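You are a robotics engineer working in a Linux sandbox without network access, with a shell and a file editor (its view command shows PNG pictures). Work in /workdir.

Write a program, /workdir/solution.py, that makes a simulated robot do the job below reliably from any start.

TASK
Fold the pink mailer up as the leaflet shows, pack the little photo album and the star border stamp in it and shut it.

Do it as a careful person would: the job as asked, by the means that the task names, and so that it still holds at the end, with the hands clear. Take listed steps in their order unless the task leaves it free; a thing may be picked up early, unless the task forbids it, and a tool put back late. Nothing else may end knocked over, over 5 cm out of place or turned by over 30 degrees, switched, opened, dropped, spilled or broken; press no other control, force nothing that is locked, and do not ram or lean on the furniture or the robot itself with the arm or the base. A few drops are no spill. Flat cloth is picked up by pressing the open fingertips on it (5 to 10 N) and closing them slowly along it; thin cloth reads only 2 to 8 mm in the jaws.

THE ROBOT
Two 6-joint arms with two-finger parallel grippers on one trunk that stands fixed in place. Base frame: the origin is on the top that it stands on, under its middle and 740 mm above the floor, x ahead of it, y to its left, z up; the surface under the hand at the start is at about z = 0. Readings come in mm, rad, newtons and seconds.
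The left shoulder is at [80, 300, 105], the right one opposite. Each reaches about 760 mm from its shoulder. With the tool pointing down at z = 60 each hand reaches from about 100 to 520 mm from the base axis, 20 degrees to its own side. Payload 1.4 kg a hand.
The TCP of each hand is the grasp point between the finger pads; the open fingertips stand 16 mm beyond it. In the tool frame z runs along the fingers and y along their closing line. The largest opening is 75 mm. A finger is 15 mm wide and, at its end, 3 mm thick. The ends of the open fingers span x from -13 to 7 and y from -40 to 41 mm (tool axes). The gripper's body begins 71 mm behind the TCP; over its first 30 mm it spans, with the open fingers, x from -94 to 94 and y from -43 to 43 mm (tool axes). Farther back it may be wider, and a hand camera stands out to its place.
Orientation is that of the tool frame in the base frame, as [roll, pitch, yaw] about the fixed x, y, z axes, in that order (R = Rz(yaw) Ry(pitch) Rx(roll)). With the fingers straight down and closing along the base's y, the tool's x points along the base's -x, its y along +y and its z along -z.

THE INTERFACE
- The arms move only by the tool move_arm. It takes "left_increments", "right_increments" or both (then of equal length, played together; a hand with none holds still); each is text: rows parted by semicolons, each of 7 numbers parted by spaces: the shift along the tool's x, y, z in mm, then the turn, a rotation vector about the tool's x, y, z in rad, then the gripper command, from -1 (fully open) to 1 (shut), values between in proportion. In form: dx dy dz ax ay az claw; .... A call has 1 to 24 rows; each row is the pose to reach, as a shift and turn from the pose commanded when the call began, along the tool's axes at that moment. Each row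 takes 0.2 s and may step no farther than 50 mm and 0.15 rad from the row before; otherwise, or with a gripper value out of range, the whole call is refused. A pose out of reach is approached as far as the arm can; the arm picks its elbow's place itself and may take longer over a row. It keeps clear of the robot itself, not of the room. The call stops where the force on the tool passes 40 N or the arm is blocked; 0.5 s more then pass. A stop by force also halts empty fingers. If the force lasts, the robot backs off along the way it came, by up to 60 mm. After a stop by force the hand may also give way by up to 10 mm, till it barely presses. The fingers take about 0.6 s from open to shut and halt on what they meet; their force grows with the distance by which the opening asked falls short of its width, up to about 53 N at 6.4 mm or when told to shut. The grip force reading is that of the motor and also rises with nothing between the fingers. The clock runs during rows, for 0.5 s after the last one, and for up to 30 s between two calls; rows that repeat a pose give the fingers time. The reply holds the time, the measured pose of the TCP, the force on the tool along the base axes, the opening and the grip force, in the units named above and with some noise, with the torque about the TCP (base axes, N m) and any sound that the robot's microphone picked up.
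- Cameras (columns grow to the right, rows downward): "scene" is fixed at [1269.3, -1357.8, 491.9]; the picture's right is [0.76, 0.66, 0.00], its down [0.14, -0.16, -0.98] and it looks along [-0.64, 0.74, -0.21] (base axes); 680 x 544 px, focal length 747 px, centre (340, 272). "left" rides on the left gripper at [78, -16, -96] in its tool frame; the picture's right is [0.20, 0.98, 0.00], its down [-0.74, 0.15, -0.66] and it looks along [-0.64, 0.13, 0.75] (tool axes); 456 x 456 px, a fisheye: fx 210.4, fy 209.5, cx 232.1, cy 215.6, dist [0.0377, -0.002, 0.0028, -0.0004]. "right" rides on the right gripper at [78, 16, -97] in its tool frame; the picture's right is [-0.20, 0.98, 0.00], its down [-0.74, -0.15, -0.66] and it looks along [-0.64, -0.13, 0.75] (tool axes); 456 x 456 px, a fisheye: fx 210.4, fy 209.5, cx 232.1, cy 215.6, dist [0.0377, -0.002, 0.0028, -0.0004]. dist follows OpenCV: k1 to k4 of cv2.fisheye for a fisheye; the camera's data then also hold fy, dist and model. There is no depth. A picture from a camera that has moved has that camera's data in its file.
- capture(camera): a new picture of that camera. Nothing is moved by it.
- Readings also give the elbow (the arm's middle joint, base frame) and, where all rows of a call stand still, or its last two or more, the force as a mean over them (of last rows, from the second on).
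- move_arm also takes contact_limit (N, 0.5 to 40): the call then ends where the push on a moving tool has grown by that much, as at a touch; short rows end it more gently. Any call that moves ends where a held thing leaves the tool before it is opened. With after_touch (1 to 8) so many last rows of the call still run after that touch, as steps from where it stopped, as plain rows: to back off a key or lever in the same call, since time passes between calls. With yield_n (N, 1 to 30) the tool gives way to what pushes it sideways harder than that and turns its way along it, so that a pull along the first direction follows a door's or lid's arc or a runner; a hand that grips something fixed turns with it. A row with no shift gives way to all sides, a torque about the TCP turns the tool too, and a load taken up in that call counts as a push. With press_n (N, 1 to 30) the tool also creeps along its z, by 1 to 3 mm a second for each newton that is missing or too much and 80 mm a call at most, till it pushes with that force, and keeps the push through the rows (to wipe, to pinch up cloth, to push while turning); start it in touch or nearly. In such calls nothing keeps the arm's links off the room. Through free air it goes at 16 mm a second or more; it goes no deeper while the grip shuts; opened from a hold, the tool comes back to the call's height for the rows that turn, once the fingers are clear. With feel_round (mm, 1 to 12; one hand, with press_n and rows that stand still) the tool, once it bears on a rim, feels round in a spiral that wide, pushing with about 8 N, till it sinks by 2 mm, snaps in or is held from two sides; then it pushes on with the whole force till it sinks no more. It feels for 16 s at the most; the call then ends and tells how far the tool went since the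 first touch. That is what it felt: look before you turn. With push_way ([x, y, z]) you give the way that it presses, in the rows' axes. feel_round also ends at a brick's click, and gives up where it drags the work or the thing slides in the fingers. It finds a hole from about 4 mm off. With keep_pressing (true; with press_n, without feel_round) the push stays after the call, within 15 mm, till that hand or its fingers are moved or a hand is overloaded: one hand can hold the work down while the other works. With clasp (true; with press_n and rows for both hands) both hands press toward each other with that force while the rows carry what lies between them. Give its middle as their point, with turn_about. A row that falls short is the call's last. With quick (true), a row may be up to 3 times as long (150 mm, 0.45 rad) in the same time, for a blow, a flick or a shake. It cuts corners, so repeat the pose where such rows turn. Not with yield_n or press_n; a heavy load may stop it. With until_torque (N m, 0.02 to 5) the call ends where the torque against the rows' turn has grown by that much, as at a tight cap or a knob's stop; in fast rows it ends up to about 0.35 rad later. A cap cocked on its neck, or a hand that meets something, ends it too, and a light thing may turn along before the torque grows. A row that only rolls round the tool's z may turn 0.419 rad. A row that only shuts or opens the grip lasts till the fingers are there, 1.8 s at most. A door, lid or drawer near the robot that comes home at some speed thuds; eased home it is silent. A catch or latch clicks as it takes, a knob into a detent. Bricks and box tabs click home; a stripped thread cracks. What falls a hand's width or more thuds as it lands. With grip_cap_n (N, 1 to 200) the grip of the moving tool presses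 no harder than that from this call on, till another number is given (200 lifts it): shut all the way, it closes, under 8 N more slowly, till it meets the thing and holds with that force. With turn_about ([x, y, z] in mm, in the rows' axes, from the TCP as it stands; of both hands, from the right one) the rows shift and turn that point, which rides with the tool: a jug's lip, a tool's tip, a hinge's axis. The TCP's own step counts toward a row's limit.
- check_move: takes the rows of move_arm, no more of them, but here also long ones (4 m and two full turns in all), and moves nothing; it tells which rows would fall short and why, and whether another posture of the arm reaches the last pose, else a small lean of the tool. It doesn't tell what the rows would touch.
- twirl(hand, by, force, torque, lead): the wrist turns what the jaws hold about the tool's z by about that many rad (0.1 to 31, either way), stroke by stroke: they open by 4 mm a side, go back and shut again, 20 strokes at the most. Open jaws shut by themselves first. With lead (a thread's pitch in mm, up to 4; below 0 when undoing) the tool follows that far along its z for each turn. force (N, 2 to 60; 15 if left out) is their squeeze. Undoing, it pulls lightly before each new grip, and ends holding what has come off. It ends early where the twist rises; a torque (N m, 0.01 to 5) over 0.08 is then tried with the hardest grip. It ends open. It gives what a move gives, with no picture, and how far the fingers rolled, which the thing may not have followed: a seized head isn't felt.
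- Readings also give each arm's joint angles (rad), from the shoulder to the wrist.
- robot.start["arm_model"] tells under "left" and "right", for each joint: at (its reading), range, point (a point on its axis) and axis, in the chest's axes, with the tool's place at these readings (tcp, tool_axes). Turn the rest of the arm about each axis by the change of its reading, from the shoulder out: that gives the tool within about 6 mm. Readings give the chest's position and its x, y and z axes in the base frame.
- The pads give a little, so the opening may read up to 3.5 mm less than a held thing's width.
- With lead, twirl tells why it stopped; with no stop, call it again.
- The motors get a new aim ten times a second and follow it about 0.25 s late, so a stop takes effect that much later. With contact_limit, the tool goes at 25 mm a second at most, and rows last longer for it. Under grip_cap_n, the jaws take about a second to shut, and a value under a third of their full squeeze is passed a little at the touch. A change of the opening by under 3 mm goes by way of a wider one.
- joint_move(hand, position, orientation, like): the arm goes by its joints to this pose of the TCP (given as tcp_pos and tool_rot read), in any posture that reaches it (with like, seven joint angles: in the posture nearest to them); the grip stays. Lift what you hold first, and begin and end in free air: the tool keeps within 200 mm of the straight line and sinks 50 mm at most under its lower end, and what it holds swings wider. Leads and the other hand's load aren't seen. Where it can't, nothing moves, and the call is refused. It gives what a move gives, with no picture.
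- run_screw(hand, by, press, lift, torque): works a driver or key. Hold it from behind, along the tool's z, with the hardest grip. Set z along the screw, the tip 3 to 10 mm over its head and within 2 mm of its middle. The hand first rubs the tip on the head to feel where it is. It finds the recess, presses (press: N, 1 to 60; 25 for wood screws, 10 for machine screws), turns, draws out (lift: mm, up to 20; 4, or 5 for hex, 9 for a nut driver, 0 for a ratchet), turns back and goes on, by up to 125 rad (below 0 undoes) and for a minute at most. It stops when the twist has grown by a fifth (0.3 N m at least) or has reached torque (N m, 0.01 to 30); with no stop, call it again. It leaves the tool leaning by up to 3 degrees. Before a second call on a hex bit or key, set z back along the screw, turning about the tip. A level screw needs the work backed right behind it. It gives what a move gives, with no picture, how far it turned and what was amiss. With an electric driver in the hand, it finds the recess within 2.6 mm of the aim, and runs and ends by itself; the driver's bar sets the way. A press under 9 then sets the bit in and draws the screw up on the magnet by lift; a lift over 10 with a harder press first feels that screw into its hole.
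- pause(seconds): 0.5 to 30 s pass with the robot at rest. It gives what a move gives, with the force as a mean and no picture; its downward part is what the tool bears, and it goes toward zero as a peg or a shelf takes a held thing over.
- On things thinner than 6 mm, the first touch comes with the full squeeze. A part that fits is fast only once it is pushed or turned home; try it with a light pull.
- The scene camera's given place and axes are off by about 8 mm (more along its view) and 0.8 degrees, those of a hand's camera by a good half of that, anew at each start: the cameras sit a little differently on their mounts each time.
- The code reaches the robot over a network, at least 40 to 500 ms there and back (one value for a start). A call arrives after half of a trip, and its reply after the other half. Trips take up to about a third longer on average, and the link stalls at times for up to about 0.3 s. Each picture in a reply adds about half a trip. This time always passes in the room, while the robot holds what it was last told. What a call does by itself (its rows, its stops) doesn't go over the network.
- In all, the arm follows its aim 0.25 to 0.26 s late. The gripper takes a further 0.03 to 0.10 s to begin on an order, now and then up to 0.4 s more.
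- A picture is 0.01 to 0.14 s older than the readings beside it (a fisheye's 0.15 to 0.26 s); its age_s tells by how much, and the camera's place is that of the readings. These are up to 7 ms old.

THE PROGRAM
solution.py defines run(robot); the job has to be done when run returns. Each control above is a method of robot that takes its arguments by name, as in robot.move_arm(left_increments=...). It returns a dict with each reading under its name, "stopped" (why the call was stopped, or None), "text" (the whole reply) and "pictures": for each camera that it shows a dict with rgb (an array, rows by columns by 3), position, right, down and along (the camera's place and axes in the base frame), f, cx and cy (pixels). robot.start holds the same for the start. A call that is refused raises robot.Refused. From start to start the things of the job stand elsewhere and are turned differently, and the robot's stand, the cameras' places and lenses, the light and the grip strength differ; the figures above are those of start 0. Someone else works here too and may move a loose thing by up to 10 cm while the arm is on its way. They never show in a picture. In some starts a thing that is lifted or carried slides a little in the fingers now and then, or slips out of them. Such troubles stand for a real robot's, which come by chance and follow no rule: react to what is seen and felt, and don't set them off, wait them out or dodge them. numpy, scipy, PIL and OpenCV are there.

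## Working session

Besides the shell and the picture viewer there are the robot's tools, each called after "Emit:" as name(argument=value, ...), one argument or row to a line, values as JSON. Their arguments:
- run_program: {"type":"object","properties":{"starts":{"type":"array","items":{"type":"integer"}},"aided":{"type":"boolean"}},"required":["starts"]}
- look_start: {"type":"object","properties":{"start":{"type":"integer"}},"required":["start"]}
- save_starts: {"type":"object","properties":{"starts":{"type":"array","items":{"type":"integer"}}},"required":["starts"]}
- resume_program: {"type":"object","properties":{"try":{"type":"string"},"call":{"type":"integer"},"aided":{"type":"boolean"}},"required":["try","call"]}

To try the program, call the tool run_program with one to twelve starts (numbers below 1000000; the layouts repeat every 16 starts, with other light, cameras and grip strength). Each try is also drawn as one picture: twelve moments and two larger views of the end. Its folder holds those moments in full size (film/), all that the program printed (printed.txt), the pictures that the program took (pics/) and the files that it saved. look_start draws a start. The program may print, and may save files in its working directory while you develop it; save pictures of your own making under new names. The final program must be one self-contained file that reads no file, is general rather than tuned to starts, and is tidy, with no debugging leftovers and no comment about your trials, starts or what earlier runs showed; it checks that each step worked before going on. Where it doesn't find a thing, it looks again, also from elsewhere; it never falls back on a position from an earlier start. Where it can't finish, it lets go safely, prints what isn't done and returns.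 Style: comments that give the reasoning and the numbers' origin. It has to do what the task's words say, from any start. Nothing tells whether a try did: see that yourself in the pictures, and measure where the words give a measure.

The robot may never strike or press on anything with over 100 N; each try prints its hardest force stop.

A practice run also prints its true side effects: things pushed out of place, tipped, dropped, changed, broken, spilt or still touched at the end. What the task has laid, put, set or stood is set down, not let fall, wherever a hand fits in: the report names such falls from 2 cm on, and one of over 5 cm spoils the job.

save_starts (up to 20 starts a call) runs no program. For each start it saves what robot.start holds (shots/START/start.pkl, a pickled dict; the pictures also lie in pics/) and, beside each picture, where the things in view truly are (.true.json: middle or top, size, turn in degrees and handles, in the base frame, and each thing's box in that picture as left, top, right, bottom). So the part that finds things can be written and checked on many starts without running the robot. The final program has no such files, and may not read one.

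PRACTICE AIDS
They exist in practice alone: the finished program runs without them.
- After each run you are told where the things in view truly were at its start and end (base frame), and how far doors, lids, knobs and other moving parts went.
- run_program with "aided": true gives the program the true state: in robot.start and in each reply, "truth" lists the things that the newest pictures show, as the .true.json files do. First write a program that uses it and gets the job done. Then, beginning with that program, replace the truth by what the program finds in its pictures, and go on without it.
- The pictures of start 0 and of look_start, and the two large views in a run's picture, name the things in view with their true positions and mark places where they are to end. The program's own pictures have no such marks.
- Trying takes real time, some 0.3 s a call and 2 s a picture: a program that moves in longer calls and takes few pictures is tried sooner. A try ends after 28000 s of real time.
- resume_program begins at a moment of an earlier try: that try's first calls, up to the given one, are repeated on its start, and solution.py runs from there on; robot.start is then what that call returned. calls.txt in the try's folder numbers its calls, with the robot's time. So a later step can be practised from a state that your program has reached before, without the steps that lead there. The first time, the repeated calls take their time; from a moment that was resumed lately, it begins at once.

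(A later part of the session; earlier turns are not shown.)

```bash
cd /workdir; ls; ls src dev runs; wc -l src/* dev/*.py; cat src/a_core.py src/b_robot.py
```

```text
all_scene.png
dev
geo0.py
leaf.png
m.png
m2.png
pics
rect.py
rect9.png
rect_all.png
runs
shots
solution.py
src
start0
top9.png
dev:
cal.py
dbg.py
e1.py
e10.py
e11.py
e2.py
e3.py
e4.py
e5.py
e6.py
e7.py
e8.py
e9.py
fits.pkl
flatfit.py
geo.py
kin.py
kin2.py
kin3.py
l.sh
lib0.py
mk.sh
mont.py
r.sh
shape.py
st.py
stiff.py
tips.py

runs:
002_start7
003_start11
004_start11
005_start11
006_start11
007_start11
008_start11
009_start11
010_start11
011_start11
011_start15
012_start11
013_start11
014_start11
015_start11
016_start11
017_start11
018_start11
019_start11
020_start11
021_start11
022_start11
023_start11

src:
a_core.py
b_robot.py
c_flat.py
d_box.py
  103 src/a_core.py
  167 src/b_robot.py
  148 src/c_flat.py
   39 src/d_box.py
   41 dev/cal.py
   49 dev/dbg.py
   25 dev/e1.py
   23 dev/e10.py
   22 dev/e11.py
   23 dev/e2.py
   15 dev/e3.py
   24 dev/e4.py
   32 dev/e5.py
   16 dev/e6.py
   15 dev/e7.py
   17 dev/e8.py
   31 dev/e9.py
   72 dev/flatfit.py
   69 dev/geo.py
   35 dev/kin.py
   30 dev/kin2.py
   32 dev/kin3.py
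   58 dev/lib0.py
   10 dev/mont.py
   17 dev/shape.py
   63 dev/st.py
   15 dev/stiff.py
   19 dev/tips.py
 1210 total
import cv2
import numpy as np
from scipy.ndimage import map_coordinates
from scipy.optimize import least_squares
from scipy.spatial.transform import Rotation

HANDS = ("left", "right")
SIDE = {"left": 1, "right": -1}


class Failed(Exception):
    """A step did not work and trying again did not help."""


# ---------------------------------------------------------------- geometry

def vec(*values):
    return np.array(values, float)


def turn(vector):
    """Rotation matrix of a rotation vector in rad."""
    return cv2.Rodrigues(np.asarray(vector, float))[0]


def turn_of(matrix):
    return Rotation.from_matrix(matrix).as_rotvec()


def rx(degrees):
    return turn([np.radians(degrees), 0, 0])


def ry(degrees):
    return turn([0, np.radians(degrees), 0])


def rz(degrees):
    return turn([0, 0, np.radians(degrees)])


def sin(degrees):
    return np.sin(np.radians(degrees))


def cos(degrees):
    return np.cos(np.radians(degrees))


def nearest_rotation(matrix):
    u, _, v = np.linalg.svd(matrix)
    return u @ v


DOWN = np.diag([-1.0, 1.0, -1.0])

# ---------------------------------------------------------------- the arms

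# Link lengths in mm, measured between the joint axes of robot.start["arm_model"].
ARM_FOOT, SHOULDER_OUT, SHOULDER_UP = vec(60, 300, 0), 20.0, 105.0
UPPER_ARM, FOREARM, FOREARM_BEND, WRIST_LINK = 264.0, 252.3, 0.2402, 74.0
WRIST_TO_TCP = vec(44.2, 0, 166.3)
JOINT_LOW = vec(-2.583, -1.535, 0.035, -1.535, 0.035, -2.059)
JOINT_HIGH = vec(3.019, 2.059, 3.054, 1.535, 3.106, 2.059)
# All poses below are those of the middle of the fingers' end, 16 mm beyond the TCP.
TCP_TO_TIP = vec(0, 0, 16)


def forward(side, q):
    """Fingertip position and tool axes at six joint angles."""
    plane = turn([0, 0, -side * q[0]])
    slopes = vec(q[1], q[1] + q[2] - FOREARM_BEND, q[1] + q[2] + q[3])
    lengths = vec(UPPER_ARM, FOREARM, WRIST_LINK)
    wrist = ARM_FOOT * (1, side, 1) + plane @ vec(
        SHOULDER_OUT + lengths @ np.sin(slopes), 0, SHOULDER_UP + lengths @ np.cos(slopes))
    axes = (plane @ turn([0, slopes[2] - np.pi, 0]) @ turn([side * (q[4] - np.pi / 2), 0, 0])
            @ turn([0, 0, side * q[5]]) @ DOWN)
    return wrist + axes @ (WRIST_TO_TCP + TCP_TO_TIP), axes


def inverse(side, tip, axes):
    """Joint angles, elbow up, for a fingertip pose; out of reach the arm is stretched."""
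    wrist = tip - axes @ (WRIST_TO_TCP + TCP_TO_TIP) - ARM_FOOT * (1, side, 1)
    bearing = np.arctan2(wrist[1], wrist[0])
    local = turn([0, 0, -bearing]) @ axes @ DOWN
    pitch = np.arctan2(local[0, 2], local[2, 2]) + np.pi
    lean, roll = -np.arcsin(local[1, 2]), np.arctan2(local[1, 0], local[1, 1])
    out = np.hypot(*wrist[:2]) - SHOULDER_OUT - WRIST_LINK * np.sin(pitch)
    up = wrist[2] - SHOULDER_UP - WRIST_LINK * np.cos(pitch)
    bend = np.arccos(np.clip((out ** 2 + up ** 2 - UPPER_ARM ** 2 - FOREARM ** 2)
                             / (2 * UPPER_ARM * FOREARM), -1, 1))
    shoulder = np.arctan2(out, up) - np.arctan2(FOREARM * np.sin(bend), UPPER_ARM + FOREARM * np.cos(bend))
    elbow = bend + FOREARM_BEND
    return vec(-side * bearing, shoulder, elbow, pitch - shoulder - elbow, np.pi / 2 + side * lean, side * roll)


def gravity_load(side, q):
    """Rough torque of the arm's weight on each joint in N m; the joints give in proportion."""
    def energy(a):
        slopes = vec(a[1], a[1] + a[2] - FOREARM_BEND, a[1] + a[2] + a[3])
        # Weight times lever of all that each link carries, for links of about 1 kg each.
        return vec(7.8, 4.7, 1.05) @ np.cos(slopes) + 0.5 * forward(side, a)[1][2, 2]
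    return np.array([(energy(q) - energy(q + step)) / 1e-4 for step in 1e-4 * np.eye(6)])


# The hand cameras as the interface gives them: place from the fingertip, and right, down, along.
CAMERA_PLACE = {"left": vec(78, -16.3, -112.7), "right": vec(78, 16.3, -112.3)}
CAMERA_AXES = {hand: nearest_rotation(np.array([[side * 0.203, 0.979, 0], [-0.739, side * 0.153, -0.656],
                                                [-0.643, side * 0.133, 0.754]]).T)
               for hand, side in SIDE.items()}
# A finger ends in a chisel edge from tool x = -6 (heel) to 7 (toe, on the camera's side).
TOE, HEEL = vec(7, 0, 0), vec(-6, 0, 0)
WIDE = 75.0
# Joint stiffness in N m per rad, from the readings' torque against the lag behind the command.
STIFFNESS = vec(350, 400, 350, 14, 13.5, 10)


def pushing(hand, tip, axes, force):
    """The pose to command so that the fingertip, held at this pose, pushes with this force."""
    side = SIDE[hand]
    q = inverse(side, tip, axes)
    torque = [(forward(side, q + step)[0] - forward(side, q - step)[0]) @ force / 0.2 for step in 1e-4 * np.eye(6)]
    return forward(side, q + torque / STIFFNESS)


class Arm:
    """Turns readings into true poses and true poses into commands."""

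    def __init__(self, hand):
        self.hand, self.side = hand, SIDE[hand]
        self.set_errors(np.zeros(18))

    def set_errors(self, errors):
        """Joint offsets (degrees), give (degrees per N m), camera turn (degrees) and shift (mm)."""
        self.offset, self.give = np.radians(errors[:6]), np.radians(errors[6:12])
        self.camera_axes = turn(np.radians(errors[12:15])) @ CAMERA_AXES[self.hand]
        self.camera_place = CAMERA_PLACE[self.hand] + errors[15:18]

    def true_pose(self, tip, axes):
        q = inverse(self.side, tip, axes)
        return forward(self.side, q + self.offset + self.give * gravity_load(self.side, q))

    def joints_for(self, tip, axes):
        q = inverse(self.side, tip, axes)
        return q - self.offset - self.give * gravity_load(self.side, q)

    def command_for(self, tip, axes):
        return forward(self.side, np.clip(self.joints_for(tip, axes), JOINT_LOW + 0.02, JOINT_HIGH - 0.02))


class View:
    """A picture with its camera."""

    def __init__(self, picture, arm=None):
        self.lens, self.arm = picture, arm
        self.rgb = cv2.GaussianBlur(np.asarray(picture["rgb"], np.float32), (0, 0), 0.6)
        self.bright = self.rgb.mean(2)
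        # Pink has more red than its green and blue call for; white, grey, wood and tan have not.
        self.pink = self.rgb @ np.float32([1, -1.7, 0.7])
        self.place = np.array(picture["position"], float)
        self.axes = nearest_rotation(np.stack([picture[k] for k in ("right", "down", "along")], 1))
        if arm:
            axes = self.axes @ CAMERA_AXES[arm.hand].T
            self.read = self.place - axes @ CAMERA_PLACE[arm.hand], axes
            self.correct()

    def correct(self):
        tip, axes = self.arm.true_pose(*self.read)
        self.place, self.axes = tip + axes @ self.arm.camera_place, axes @ self.arm.camera_axes

    def pixels(self, points, shift=None):
        """Where points show; shift moves the camera by three angles (degrees) and three lengths."""
        place, axes = self.shifted(shift)
        x, y, z = np.moveaxis((points - place) @ axes, -1, 0)
        if self.arm:
            aside = np.hypot(x, y) + 1e-9
            scale = self.bent(np.arctan2(aside, z)) / aside
        else:
            scale = 1 / np.maximum(z, 1)
        lens = self.lens
        return np.stack([lens["cx"] + lens["f"] * scale * x, lens["cy"] + lens.get("fy", lens["f"]) * scale * y], -1)

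    def shifted(self, shift):
        if shift is None:
            return self.place, self.axes
        return self.place + shift[3:], turn(np.radians(shift[:3])) @ self.axes

    def bent(self, angle):
        return angle * np.polyval([*self.lens["dist"][::-1], 1], angle ** 2)

    def sample(self, layer, pixels):
        return map_coordinates(layer, [pixels[..., 1], pixels[..., 0]], order=1)


class Robot:
    """Moves the fingertips along true poses: (tip, axes, opening), where None keeps a part."""

    def __init__(self, robot):
        self.link, self.reply = robot, robot.start
        self.arms = {hand: Arm(hand) for hand in HANDS}
        self.sent = {hand: self.read(hand) for hand in HANDS}
        self.opening = {hand: min(WIDE, max(0, self.gap(hand))) for hand in HANDS}

    def read(self, hand):
        axes = Rotation.from_euler("xyz", self.reply[hand + "_tool_rot"]).as_matrix()
        return vec(*self.reply[hand + "_tcp_pos"]) + axes @ TCP_TO_TIP, axes

    def pose(self, hand):
        return self.arms[hand].true_pose(*self.read(hand))

    def aim(self, hand):
        return self.arms[hand].true_pose(*self.sent[hand])

    def force(self, hand):
        return vec(*self.reply[hand + "_contact_force"])

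    def gap(self, hand):
        return self.reply[hand + "_opening"]

    def look(self, camera):
        return View(self.link.capture(camera=camera)["pictures"][camera], self.arms.get(camera))

    def go(self, ways, step=30.0, swing=0.12, rest=0, **options):
        """Play the hands' lists of poses together, in rows of at most step mm and swing rad."""
        rows = {hand: [(*self.aim(hand), self.opening[hand])] for hand in ways}
        for i in range(max(map(len, ways.values()))):
            legs = {}
            for hand, way in ways.items():
                begin = rows[hand][-1]
                end = [b if e is None else e for b, e in zip(begin, way[min(i, len(way) - 1)])]
                legs[hand] = begin, end[0] - begin[0], turn_of(end[1] @ begin[1].T), end[2] - begin[2]
            count = int(np.ceil(max(max(np.linalg.norm(shift) / step, np.linalg.norm(twist) / swing, abs(grip) / 25, 1)
                                    for _, shift, twist, grip in legs.values())))
            for hand, ((tip, axes, opening), shift, twist, grip) in legs.items():
                rows[hand] += [(tip + part * shift, turn(part * twist) @ axes, opening + part * grip)
                               for part in np.arange(1, count + 1) / count]
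        rows = {hand: own[1:] + own[-1:] * rest for hand, own in rows.items()}
        for first in range(0, max(map(len, rows.values())), 24):
            if not self.play({hand: own[first:first + 24] for hand, own in rows.items()}, options):
                return False
        return True

    def play(self, rows, options):
        texts = {}
        for hand, own in rows.items():
            origin, frame = self.sent[hand]
            lines = []
            for tip, axes, opening in own:
                tip, axes = self.sent[hand] = self.arms[hand].command_for(tip, axes)
                self.opening[hand] = opening
                row = *frame.T @ (tip - axes @ TCP_TO_TIP - origin) + TCP_TO_TIP, *turn_of(frame.T @ axes)
                lines.append(" ".join("%.5f" % value for value in (*row, np.clip(1 - 2 * opening / WIDE, -1, 1))))
            texts[hand + "_increments"] = "; ".join(lines)
        self.reply = self.link.move_arm(**texts, **options)
        cut_short = bool(self.reply["stopped"]) or "out of reach" in self.reply["text"]
        if cut_short:
            # The robot then commands about the pose where it stands.
            self.sent.update({hand: self.read(hand) for hand in rows
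                              if self.reply["stopped"] or hand + " hand out of reach" in self.reply["text"]})
        return not cut_short

    def move(self, hand, *way, **options):
        return self.go({hand: way}, **options)

    def jump(self, hand, tip, axes):
        """A joint move in free air; it also makes the commanded pose known exactly."""
        tip, axes = self.arms[hand].command_for(tip, axes)
        self.reply = self.link.joint_move(hand=hand, position=(tip - axes @ TCP_TO_TIP).tolist(),
                                          orientation=Rotation.from_matrix(axes).as_euler("xyz").tolist())
        self.sent[hand] = tip, axes
```

```bash
cd /workdir; cat src/c_flat.py src/d_box.py
```

```text
# ---------------------------------------------------------------- the flat blank

CARD = 3.0
# Half of the blank's outline in its own frame (x to the front wall, y along the creases of the
# front and back walls), in mm, measured on top views of it.
OUTLINE = [(118.8, 0), (118.8, 85), (117, 85), (115.5, 112.5), (102, 137), (66, 137), (58.1, 137),
           (58.1, 152), (54.1, 152), (54, 159), (51.4, 220.4), (-51.4, 220.4), (-54, 159), (-54.1, 152),
           (-58.1, 152), (-58.1, 137), (-66, 137), (-102, 137), (-115.5, 112.5), (-117, 85), (-122, 78),
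           (-128.6, 95.5), (-139.6, 109), (-153.5, 120.6), (-168.5, 130.4), (-206.4, 130.4), (-223.3, 77.4),
           (-229, 77), (-229, 71), (-267, 70.5), (-281, 64), (-286, 50), (-286, 0)]
# The sides of that outline that are clean, straight edges with free table beside them.
CLEAN_SIDES = (0, 2, 3, 4, 6, 9, 10, 11, 14, 16, 17, 21, 22, 23, 24, 25)


def outline_samples():
    points, normals = [], []
    for side in (1, -1):
        for i in CLEAN_SIDES:
            a, b = vec(*OUTLINE[i]), vec(*OUTLINE[i + 1])
            length = np.linalg.norm(b - a)
            way = (b - a) / length
            for x, y in a + np.arange(3, length - 2.9, 3)[:, None] * way:
                on_notch, on_tab = y < 13, y > 219 and 18 < abs(x) < 43
                if not (on_notch or on_tab):
                    points.append((x, side * y, CARD))
                    normals.append((way[1], -side * way[0], 0))
    return np.array(points), np.array(normals)


EDGE_POINTS, EDGE_NORMALS = outline_samples()


def placed(where, points):
    """Points of the mailer's frame in the base frame; where is x, y and the turn in degrees."""
    return np.asarray(points, float) @ rz(where[2]).T + (where[0], where[1], 0)


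def top_view(view, xs, ys, z):
    grid = np.stack([*np.meshgrid(xs, ys, indexing="ij"), np.full((len(xs), len(ys)), float(z))], -1)
    pixels = view.pixels(grid).astype(np.float32)
    return cv2.remap(view.rgb, pixels[..., 0], pixels[..., 1], cv2.INTER_LINEAR)


def search_blank(views):
    """Slide and turn the outline over top views: (x, y, turn) and the share of it that is pink."""
    cell, half = 5.0, 62
    xs, ys = np.arange(-260, 800, cell), np.arange(-750, 750, cell)
    votes = 0
    for view in views:
        rgb = top_view(view, xs, ys, CARD)
        bright = rgb.mean(2)
        # Dark pixels are the robot's own parts or lie outside the picture, and so tell nothing.
        votes = votes + np.where(rgb @ (1, -1.7, 0.7) > 0.2 * bright, 1.0, -0.6) * (bright > 55)
    votes, best = np.clip(votes, -1, 1).astype(np.float32), (-1, None)
    shape = np.array([(x, side * y, 0) for side in (1, -1) for x, y in OUTLINE[::side]])
    for angle in range(-90, 91, 3):
        mask = np.zeros((2 * half + 1,) * 2, np.float32)
        cv2.fillPoly(mask, [np.round(placed((0, 0, angle), shape)[:, 1::-1] / cell + half).astype(np.int32)], 1)
        rim = cv2.dilate(mask, np.ones((9, 9))) - mask
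        _, score, _, (j, i) = cv2.minMaxLoc(cv2.matchTemplate(votes, mask - rim, cv2.TM_CCORR))
        best = max(best, (score / (mask + rim).sum(), (xs[i + half], ys[j + half], angle)), key=lambda b: b[0])
    return vec(*best[1]), best[0]


def pink_edges(view, pixels, across, reach):
    """Along each line across, the place where pink ends most sharply, and whether it is a real edge."""
    steps = np.arange(-reach - 2, reach + 2.01, 0.5)
    lines = pixels[:, None] + steps[:, None] * across[:, None]
    pink, bright = view.sample(view.pink, lines), view.sample(view.bright, lines)
    drop = pink[:, :-4] - pink[:, 4:]
    k, i = np.arange(len(pixels)), drop[:, 2:-2].argmax(1) + 2
    before, peak, after = drop[k, i - 1], drop[k, i], drop[k, i + 1]
    offset = steps[i + 2] + 0.5 * np.clip(0.5 * (before - after) / (before - 2 * peak + after - 1e-9), -1, 1)
    beyond = np.minimum(i + 7, len(steps) - 1)
    real = (peak > 10) & (bright[k, beyond] > 0.6 * bright[k, i - 2]) & (pink[k, beyond] < 0.5 * pink[k, i - 1])
    return pixels + offset[:, None] * across, real


def across_edges(view, points, ways, outward, shift):
    """Pixels of edge points and the unit directions across their edges in the picture."""
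    pixels = view.pixels(points, shift)
    across = (view.pixels(points + 0.5 * ways, shift) - pixels)[:, ::-1] * (1, -1)
    across /= np.linalg.norm(across, axis=1, keepdims=True) + 1e-9
    return pixels, across * np.sign(((view.pixels(points + 0.5 * outward, shift) - pixels) * across).sum(1))[:, None]


def fit_camera(view, where, reaches=(24, 16, 10, 6, 4, 3)):
    """The camera's place and axes in the flat blank's frame, or None where the outline doesn't fit."""
    points, outward = placed(where, EDGE_POINTS), EDGE_NORMALS @ rz(where[2]).T
    shift = np.zeros(6)
    for reach in reaches:
        pixels, across = across_edges(view, points, np.cross(outward, (0, 0, 1)), outward, shift)
        found, real = pink_edges(view, pixels, across, reach)
        if real.sum() < 40:
            return None
        fit = least_squares(
            lambda s: np.r_[((view.pixels(points[real], s) - found[real]) * across[real]).sum(1), s / (4, 4, 4, 15, 15, 8)],
            shift, loss="cauchy", f_scale=reach / 6, max_nfev=12)
        shift = fit.x
    if (abs(fit.fun) < 0.8).sum() < max(50, 0.6 * real.sum()):
        return None
    place, axes = view.shifted(shift)
    return rz(-where[2]) @ (place - (where[0], where[1], 0)), rz(-where[2]) @ axes


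def toe_pixel(views):
    """The end of the shut fingers in the picture: what stays dark while the background changes."""
    left, top = 200, 160
    patch = np.percentile([view.rgb[top:top + 70, left:left + 64, 0] for view in views], 75, axis=0)
    darkest = np.minimum.accumulate(patch.min(1) / np.median(patch, axis=1))
    row = np.interp(-(1 + darkest[-1]) / 2, -darkest, np.arange(len(darkest)))
    line = patch[min(int(row) + 3, len(patch) - 1)]
    weight = np.maximum(0, (np.median(line) + line.min()) / 2 - line) + 1e-9
    return vec(left + weight @ np.arange(len(line)) / weight.sum(), top + row)


def calibrate(robot, shots, touches, where, doubt=100):
    """Fit both arms' errors and the blank's place to camera poses, the fingertips' pixels and touches."""
    joints = [inverse(view.arm.side, *view.read) for view, _ in shots]
    loads = [gravity_load(view.arm.side, q) for (view, _), q in zip(shots, joints)]
    toes = {hand: [view for view, _ in shots if view.arm.hand == hand] for hand in HANDS}
    toes = {hand: (views[0], toe_pixel(views)) for hand, views in toes.items() if views}
    spread = np.repeat([2.5, 0.25, 0.4, 4], [6, 6, 3, 3])

    def misfit(x):
        errors = [x[:18] / spread, x[18:36] / spread, (x[36:] - where) / doubt]
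        for i, hand in enumerate(HANDS):
            robot.arms[hand].set_errors(x[18 * i:18 * i + 18])
        for (view, (place, axes)), q, load in zip(shots, joints, loads):
            arm = view.arm
            tip, tool = forward(arm.side, q + arm.offset + arm.give * load)
            seen_tool = rz(x[38]) @ axes @ arm.camera_axes.T
            seen_tip = placed(x[36:], place) - seen_tool @ arm.camera_place
            errors += [(seen_tip - tip) / (1.5, 1.5, 1), np.degrees(turn_of(seen_tool @ tool.T)) / 0.35]
            if view in touches:
                errors.append([((seen_tip + seen_tool @ TOE)[2] - CARD + 0.2) / 0.15])
        for hand, (view, pixel) in toes.items():
            arm = robot.arms[hand]
            toe = view.place + view.axes @ arm.camera_axes.T @ (TOE - arm.camera_place)
            errors.append((view.pixels(toe) - pixel) / 0.3)
        return np.concatenate(errors)

    start = least_squares(misfit, np.r_[np.zeros(36), where], max_nfev=5).x
    fit = least_squares(misfit, start, loss="soft_l1", max_nfev=10)
    misfit(fit.x)
    return fit


# ---------------------------------------------------------------- the folding mailer

def mirrored(half):
    return half + [(x, -y) for x, y in half[::-1]]


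# Each panel: its parent, a point on its crease, the way from the crease into the panel, and its
# corners in the flat blank's frame. The creases lie in the middle of the card's thickness.
PANELS = {
    "base": (None, None, None, mirrored([(56.5, 88.2), (-56.5, 88.2)])),
    "front": ("base", (56.5, 0), (1, 0), mirrored([(118.8, 85), (56.5, 85)])),
    "back": ("base", (-56.5, 0), (-1, 0), mirrored([(-56.5, 85), (-119, 85)])),
    "lid": ("back", (-119, 0), (-1, 0), mirrored([(-119, 77.2), (-229, 77.2)])),
    "flap": ("lid", (-229, 0), (-1, 0), mirrored([(-229, 71), (-267, 70.5), (-281, 64), (-286, 50)])),
}
for _side in (1, -1):
    for _name, _parent, _corners in (
            ("front ear", "front", [(117, 85), (115.5, 112.5), (102, 137), (60.5, 137), (60.5, 85)]),
            ("back ear", "back", [(-60.5, 85), (-60.5, 137), (-102, 137), (-115.5, 112.5), (-117, 85)]),
            ("outer", "base", [(58.1, 88.2), (58.1, 151.3), (-58.1, 151.3), (-58.1, 88.2)]),
            ("top", ("outer", _side), [(54.1, 151.3), (54.1, 158.1), (-54.1, 158.1), (-54.1, 151.3)]),
            ("inner", ("top", _side), [(54, 158.1), (51.4, 220.4), (-51.4, 220.4), (-54, 158.1)]),
            ("wing", "lid", [(-122, 77.2), (-128.6, 95.5), (-139.6, 109), (-153.5, 120.6), (-168.5, 130.4),
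                             (-206.4, 130.4), (-223.3, 77.2)])):
        PANELS[_name, _side] = (_parent, (0, _side * _corners[0][1]), (0, _side),
                                [(x, _side * y) for x, y in _corners[::_side]])


def panel_frames(angles):
    """For each panel the turn and shift that take points of the flat blank to their folded place."""
    frames = {"base": (np.eye(3), np.zeros(3))}
    for name, (parent, point, way, _) in PANELS.items():
        if parent:
            axes, origin = frames[parent]
            fold, pivot = turn(np.radians(angles.get(name, 0)) * vec(way[1], -way[0], 0)), vec(*point, CARD / 2)
            frames[name] = axes @ fold, origin + axes @ (pivot - fold @ pivot)
    return frames
```

```bash
cd /workdir; cat dev/dbg.py dev/cal.py dev/st.py dev/r.sh dev/l.sh dev/mk.sh dev/geo.py
```

```text
import pickle,time,sys
np.set_printoptions(precision=1,suppress=True,linewidth=200)
_LOG=open('log.txt','w')
def log(*a):
    _LOG.write(' '.join(str(x) for x in a)+'\n');_LOG.flush()
SHORT={'front wall':'F','back wall':'B','lid':'L'}
for _s,_t in(('right','+'),('left','-')):
    for _n,_k in(('inner wall','in'),('wall top','top'),('outer wall','out'),('front ear','fe'),('back ear','be'),('lid wing','w')): SHORT[_s+' '+_n]=_k+_t
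class Spy:
    """Counts calls, keeps the truth, and logs sounds and shortfalls."""
    def __init__(s,r): s._r=r;s.start=r.start;s.Refused=r.Refused;s.n=0;s.truth=r.start.get('truth') or [];s.caps=[]
    def __getattr__(s,k):
        def f(**a):
            s.n+=1;r=getattr(s._r,k)(**a)
            if r.get('truth'): s.truth=r['truth']
            if k=='capture': s.lastcap=r
            for l in r['text'].split('\n'):
                if not l.startswith(('left_','right_','time','chest','taken','truth')) and 'joints allow' not in l: log('   [%d]'%s.n,l[:200])
            return r
        return f
def truth(bot):
    o={}
    for t in bot.link.truth:
        if t['name']=='pink mailer': o['box']=(*t['centre'],t['yaw']-90,t['tilt'])
        elif 'now' in t: o[SHORT.get(t['name'][12:],t['name'][12:])]=t['now']
    return o
def where_true(bot):
    b=truth(bot)['box'];return vec(b[0],b[1],b[3])
def rep(bot,tag,*cams):
    o={}
    for c in cams:
        v=bot.look(c);o.update(truth(bot))
        cv2.imwrite('v%03d_%s_%s.png'%(bot.link.n,tag.replace(' ','_'),c[0]),v.lens['rgb'][...,::-1])
        pickle.dump(({k:x for k,x in v.lens.items() if k!='rgb'},bot.link.truth,{h:bot.pose(h)+(bot.gap(h),) for h in HANDS},v.place,v.axes),open('v%03d.pkl'%bot.link.n,'wb'))
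    log('[%d]'%bot.link.n,tag,' '.join('%s=%s'%(k,'%.0f'%x if k!='box' else ','.join('%.0f'%y for y in x)) for k,x in sorted(o.items()) if k=='box' or abs(x)>1))
    return o
def show(bot,h,tag=''):
    p,R=bot.pose(h);q,S=bot.aim(h)
    log('  ',tag,h,'at',p,'err',p-q,'F',bot.force(h),'gap',bot.gap(h))
_JL=open('joints.txt','w')
_play=Robot.play
def _play2(s,rows,options):
    ok=_play(s,rows,options)
    if ok and 'press_n' not in options:
        for h in rows:
            _JL.write(' '.join('%.5f'%v for v in [s.link.n,SIDE[h],*inverse(SIDE[h],*s.sent[h]),*inverse(SIDE[h],*s.read(h)),*s.force(h),*s.reply[h+'_moment']])+'\n');_JL.flush()
    return ok
Robot.play=_play2
def facing(hand,tip,tilt=0,lean=0,roll=0):
    d=tip-ARM_FOOT*(1,SIDE[hand],1)
    return rz(np.degrees(np.arctan2(d[1],d[0])))@ry(-tilt)@rx(lean)@rz(roll)@DOWN
def park(hand): 
    p=vec(300,SIDE[hand]*230,170);return p,facing(hand,p,10),0
def touch(bot,hand,tip,axes,force=6,top=14):
    z=top
    while z>-16:
        bot.move(hand,(tip+(0,0,z),axes,None),step=15)
        if bot.force(hand)[2]>force: return True
        z-=2.5
def do_cal(bot):
    for h in HANDS: bot.jump(h,*park(h)[:2])
    bot.go({h:[park(h)] for h in HANDS})
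    views=[bot.look(c) for c in('left','right','scene')]
    where,score=search_blank(views);log('search',where,score)
    shots=[];touches=[]
    for h in HANDS:
        s=SIDE[h]
        for (x,y,z),t,l,r in[((-20,200,120),25,0,-50),((110,170,100),15,15,30),((110,-10,70),25,20,60),((30,-70,70),30,-20,20),((-70,-40,90),15,-15,-30),((-60,90,60),-5,15,0),((40,60,130),0,0,75),((10,20,3),10,0,10)]:
            p=placed(where,(x,s*y,z));R=facing(h,p,t,s*l,s*r)
            if z>3: bot.move(h,(p,R,0),rest=1,swing=.14)
            else: touch(bot,h,p,R)
            v=bot.look(h);f=fit_camera(v,where)
            if f: shots.append((v,f))
            else: log('nofit',h,x,y,z)
            if z==3: touches.append(v)
        bot.move(h,(p+(0,0,40),R,0),park(h))
    t=time.process_time();fit=calibrate(bot,shots,touches,where_true(bot),.1)
    log('cal',np.round(fit.x,3).tolist(),fit.cost,time.process_time()-t)
    bot.calx=fit.x
    return fit.x[36:]

import base64
def mark(bot,name,**kw):
    st=dict(calx=bot.calx,sent=bot.sent,opening=bot.opening,kw=kw,n=bot.link.n,reply={k:v for k,v in bot.reply.items() if k not in('pictures','truth')})
    pickle.dump(st,open('mark_%s.pkl'%name,'wb'));log('MARK',name,bot.link.n)
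def restore(bot):
    st=pickle.loads(base64.b64decode(STATE));bot.calx=st['calx'];bot.sent=st['sent'];bot.opening=st['opening'];bot.reply=st['reply'];bot.link.n=st['n']
    for i,h in enumerate(HANDS): bot.arms[h].set_errors(bot.calx[18*i:18*i+18])
    return st['kw']

HOME=vec(290,0,0)
class Job:
    def __init__(s,robot):
        s.bot=Robot(Spy(robot));s.w=None;s.ang={}
    def W(s,p,R,g=None,at=vec(0,0,0),w=None):
        w=s.w if w is None else w;M=rz(w[2]);return placed(w,p)-M@R@at,M@R,g
    def local(s,h):
        p,R=s.bot.pose(h);M=rz(-s.w[2]);return M@(p-(s.w[0],s.w[1],0)),M@R
    def see(s,tag,*cams,keep=False):
        o=rep(s.bot,tag,*cams);s.ang.update(o)
        if not keep: s.w=where_true(s.bot)
        return o
    def st(s,h,tag=''):
        M=rz(-s.w[2]);log('   ',tag,h[0],s.local(h)[0],'err',M@(s.bot.pose(h)[0]-s.bot.aim(h)[0]),'rot',M@np.degrees(turn_of(s.bot.pose(h)[1]@s.bot.aim(h)[1].T)),'F',M@s.bot.force(h),'gap',s.bot.gap(h))
def along_x(h): return rz(-90*SIDE[h])@DOWN
def pad(h,g): return vec(0,-SIDE[h]*g/2,0)   # pad on the -x side
def s_cal(J): J.w=do_cal(J.bot)
def s_front(J,h='right'):
    bot=J.bot;Y=40*SIDE[h];R0=along_x(h);I=pad(h,75);W=J.W
    for k in range(6):
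        bot.move(h,W((49,Y,60),R0,75,I));a=J.see('look',h).get('F',0)
        if a>28: break
        R=ry(2.5)@R0;z=-7
        bot.move(h,W((49,Y,9),R,75,I),W((49,Y,z),R,75,I),step=10);J.st(h)
        bot.move(h,(None,None,50),rest=1,grip_cap_n=14);J.st(h)
        T=(6,12,20) if a<4 else (10,20,30,40,50,58)
        bot.move(h,*[W((49-5*sin(t),Y,z-8*sin(t)**2),ry(-t)@R0,45,I) for t in T],swing=.1);J.st(h);J.see('rolled',h,keep=True)
        if J.ang['F']>60: bot.link.pause(seconds=8)
        bot.move(h,W((49,Y,5),ry(-T[-1])@R0,75,I),W((44,Y,30),ry(-T[-1]*.8)@R0,75,I))
def hold_axes(h): return rx(-32*SIDE[h])@along_x(h)
def press(J,h,P,F): return (*pushing(h,P[0],P[1],rz(J.w[2])@vec(*F)),P[2])
def s_grip(J,h='right',y=58):
    bot=J.bot;Y=y*SIDE[h];R=hold_axes(h);W=J.W;a=J.ang['F']
    x=56.5+31*cos(a)
    bot.move(h,W((x,Y+25*SIDE[h],75),R,75),W((x,Y,18),R,75),*[W((x+(56.5-x)*k,Y,18),R,75*(1-k)) for k in np.linspace(0,1,11)],step=12,rest=2,grip_cap_n=25);J.st(h)
    bot.move(h,(None,None,0),rest=1,grip_cap_n=200);J.st(h);J.see('gripped',h)
def carry(J,h,w,dz=-2):
    bot=J.bot;p,R=J.local(h)
    bot.move(h,J.W(p+(0,0,6),R),J.W(p+(0,0,6),R,w=w),J.W(p+(0,0,dz),R,w=w),step=15,swing=.06);J.see('carried',h,'scene');J.st(h)
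def s_back(J,h='right',o='left'):
    bot=J.bot;p,R=J.local(h);carry(J,h,vec(330,-20,3),0);H=vec(56.5,0,1.5);W=J.W
    RL=ry(-30)@rx(-15)@along_x(o)
    bot.move(o,W((-85,70,50),RL,0,TOE),W((-76,70,8),RL,0,TOE));bot.move(o,W((-76,70,1),RL,0,TOE),press(J,o,W((-76,70,2),RL,0,TOE),(3,0,-14)),step=5);J.st(o)
    def P(th,c=0,f=0):
        t=np.interp(th,(0,90,145),(0,10,48));q=vec(-56.5,0,1.5)+(113-c)*vec(cos(th),0,sin(th))
        return press(J,h,W(q+ry(-t)@(p-H),ry(-t)@R),(0,0,-f))
    bot.move(h,*[P(t) for t in range(0,61,10)],step=15);J.st(h);J.see('60',h,keep=True)
    bot.move(h,P(70),P(80,1),P(92,3),step=15);J.st(h);J.st(o);J.see('90',h,'scene',keep=True)
    bot.move(o,W((-80,70,8),RL,0,TOE),W((-100,90,40),RL,0,TOE),W((-100,130,70),RL,0,TOE),W((-110,230,150),along_x(o),0),park(o))
    J.see('left','scene',keep=True)
    bot.move(h,*[P(t,2,2) for t in range(100,131,10)],step=15);J.st(h);J.see('130',h,'scene',keep=True)
    for t,f in ((140,3),(144,5),(146,8),(148,11)):
        bot.move(h,P(t,0,f),step=15);J.st(h)
        if J.see(str(t),o,'scene',keep=True).get('B',0)>144: break
    bot.link.pause(seconds=25)
    bot.move(h,*[P(t) for t in range(140,-1,-10)],step=20);J.st(h);J.see('down',h,'scene')
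    carry(J,h,HOME)
def stages(robot,*fs):
    J=Job(robot)
    if STATE: J.__dict__.update(restore(J.bot))
    for f in fs:
        log('==',f.__name__);f(J);mark(J.bot,f.__name__[2:],**{k:v for k,v in J.__dict__.items() if k!='bot'})
#!/bin/bash
# usage: dev/r.sh RUNNO:mark|- stage stage ...
cd /workdir; m=$1; shift
echo "def run(robot): stages(robot,$(for s in "$@"; do printf 's_%s,' $s; done))" > /tmp/run.py
if [ "$m" = "-" ]; then dev/mk.sh dev/st.py /tmp/run.py; else M=$(ls runs/${m%:*}*/mark_${m#*:}.pkl) dev/mk.sh dev/st.py /tmp/run.py; fi
#!/bin/bash
cd /workdir; d=$(ls -d runs/* | tail -1); echo $d; grep -v "stops so far" $d/log.txt | cut -c1-${1:-190}; tail -4 $d/printed.txt
#!/bin/bash
# usage: [M=runs/xxx/mark_name.pkl] dev/mk.sh dev/exp.py
cd /workdir; cat src/[a-w]_*.py dev/dbg.py dev/cal.py "$@" > solution.py
if [ -n "$M" ]; then echo "STATE='$(base64 -w0 $M)'" >> solution.py; python3 -c "import pickle;print('call',pickle.load(open('$M','rb'))['n'])"; else echo "STATE=None" >> solution.py; fi
python3 -c "import ast;ast.parse(open('solution.py').read())"; date
import glob,itertools,pickle,json
for f in sorted(glob.glob('/workdir/src/[a-w]_*.py')): exec(open(f).read())
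from scipy.spatial import ConvexHull
np.set_printoptions(precision=1,suppress=True,linewidth=200)
def box(x,y,z): return np.array(list(itertools.product(x,y,z)),float)
def cyl(a,b,r,n=10):
    a,b=vec(*a),vec(*b);d=(b-a)/np.linalg.norm(b-a);u=np.cross(d,(.3,.5,.81));u/=np.linalg.norm(u);v=np.cross(d,u)
    return np.array([p+r*(u*np.cos(t)+v*np.sin(t)) for p in(a,b) for t in np.arange(n)*2*np.pi/n])
def shapes(hand,tip,R,g):
    s=SIDE[hand];S={}
    for k in(1,-1):
        f=np.vstack([box((-6,7),(0,2.5),[0]),box((-34,7),(0,8),[-28]),box((-55,7),(0,17),[-51]),box((-55,7),(0,22),[-64])])
        S['fin%+d'%k]=(f+(0,g/2,0))*(1,k,1)
        S['arm%+d'%k]=(np.vstack([box((-55,0),(0,10),[-51]),box((-97,0),(0,10),[-64])])+(0,g/2,0))*(1,k,1)
    S['body']=box((-94,7),(-45,45),(-68,-94));S['plug']=box((-94,-70),(-15,15),(-90,-118))
    S['motor']=cyl((-44,0,-90),(-44,0,-200),30)
    S['j5']=cyl((-44,0,-182),(-44,0,-183),32)
    S['stalk']=cyl((-15,0,-122),(78,-16*s,-117),5)
    S['cam']=box((70,98),(-16*s-14,-16*s+12),(-105,-133))
    S={k:v@R.T+tip for k,v in S.items()}
    q=inverse(s,tip,R);pl=turn([0,0,-s*q[0]]);sl=vec(q[1],q[1]+q[2]-FOREARM_BEND,q[1]+q[2]+q[3]);P=[ARM_FOOT*(1,s,1)+pl@vec(20,0,105)]
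    for l,a in zip((UPPER_ARM,FOREARM,WRIST_LINK),sl): P.append(P[-1]+pl@vec(l*np.sin(a),0,l*np.cos(a)))
    out=pl@vec(-np.cos(sl[2]),0,np.sin(sl[2]))
    S['j5']=cyl(P[3]+30*out,P[3]+90*out,31)
    S['j4']=cyl(P[2]-35*pl[:,1],P[2]+35*pl[:,1],32)
    up=pl@vec(-np.cos(sl[1]+FOREARM_BEND),0,np.sin(sl[1]+FOREARM_BEND))
    S['fore']=cyl(P[1]+60*up,P[2],30);S['upper']=cyl(P[0],P[1],35)
    return S
def slabs(where,ang):
    o={}
    for n,(A,b) in panel_frames(ang).items():
        c=np.array([(x,y,z) for z in(0,3) for x,y in PANELS[n][3]]);o[n]=placed(where,c@A.T+b)
    return o
from scipy.optimize import nnls
def dist(A,B):
    """Distance of two convex hulls; negative depth where they overlap."""
    ca,cb=A.mean(0),B.mean(0);lo=np.linalg.norm(ca-cb)-np.linalg.norm(A-ca,axis=1).max()-np.linalg.norm(B-cb,axis=1).max()
    if lo>40: return lo
    M=np.zeros((5,len(A)+len(B)));M[:3]=np.vstack([A-ca,-(B-ca)]).T;M[3,:len(A)]=1e4;M[4,len(A):]=1e4
    d=nnls(M,vec(0,0,0,1e4,1e4))[1]
    if d>.02: return d
    return ConvexHull((A[:,None]-B[None]).reshape(-1,3)).equations[:,3].max()
def margin(hand,tip,R):
    q=inverse(SIDE[hand],tip,R);m=np.degrees(np.minimum(q-JOINT_LOW,JOINT_HIGH-q))
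    if np.linalg.norm(forward(SIDE[hand],q)[0]-tip)>1: return -99,0
    return m.min(),m.argmin()+1
def nm(n): return n if isinstance(n,str) else n[0].replace('front ','f').replace('back ','b')+'+-'[n[1]<0]
import re
def report(where,ang,poses,lim=8,tag='',skip='^$'):
    B=slabs(where,ang);B['mast']=cyl((-10,0,0),(-10,0,85),55,16);B['pole']=cyl((-10,0,80),(-110,0,500),20);B['leaflet']=box((-300,-100),(-600,600),(0,300));SS={h:shapes(h,*p) for h,p in poses.items()};o=[]
    for h,S in SS.items():
        m,j=margin(h,*poses[h][:2])
        if m<8: o.append('%s J%d %.0f'%(h[0],j,m))
        for k,v in S.items():
            if v[:,2].min()<lim and not k.startswith('fin'): o.append('%s.%s/table %.0f'%(h[0],k,v[:,2].min()))
            for n,b in B.items():
                d=dist(v,b)
                if d<lim: o.append('%s.%s/%s %.0f'%(h[0],k,nm(n),d))
    if len(SS)==2:
        d,a,b=min((dist(u,v),a,b) for a,u in SS['left'].items() for b,v in SS['right'].items())
        w=np.linalg.norm(np.subtract(*[p[0]-p[1]@vec(44,0,167) for p in poses.values()]))
        o.append('| arms %s/%s %.0f wr %.0f'%(a,b,d,w))
    print(tag,' '.join(x for x in o if not re.search(skip,x)))
def along_x(h): return rz(-90*SIDE[h])@DOWN
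def Wp(w,p,R,g=0,at=vec(0,0,0)): M=rz(w[2]);return placed(w,p)-M@R@at,M@R,g
def overlay(im,view,S,col,sc=1):
    for v in S.values():
        p=view.pixels(v)*sc+(sc-1)/2
        if abs(p).max()<5000: cv2.polylines(im,[cv2.convexHull(np.round(p).astype(np.int32))],True,col,1,cv2.LINE_AA)
```

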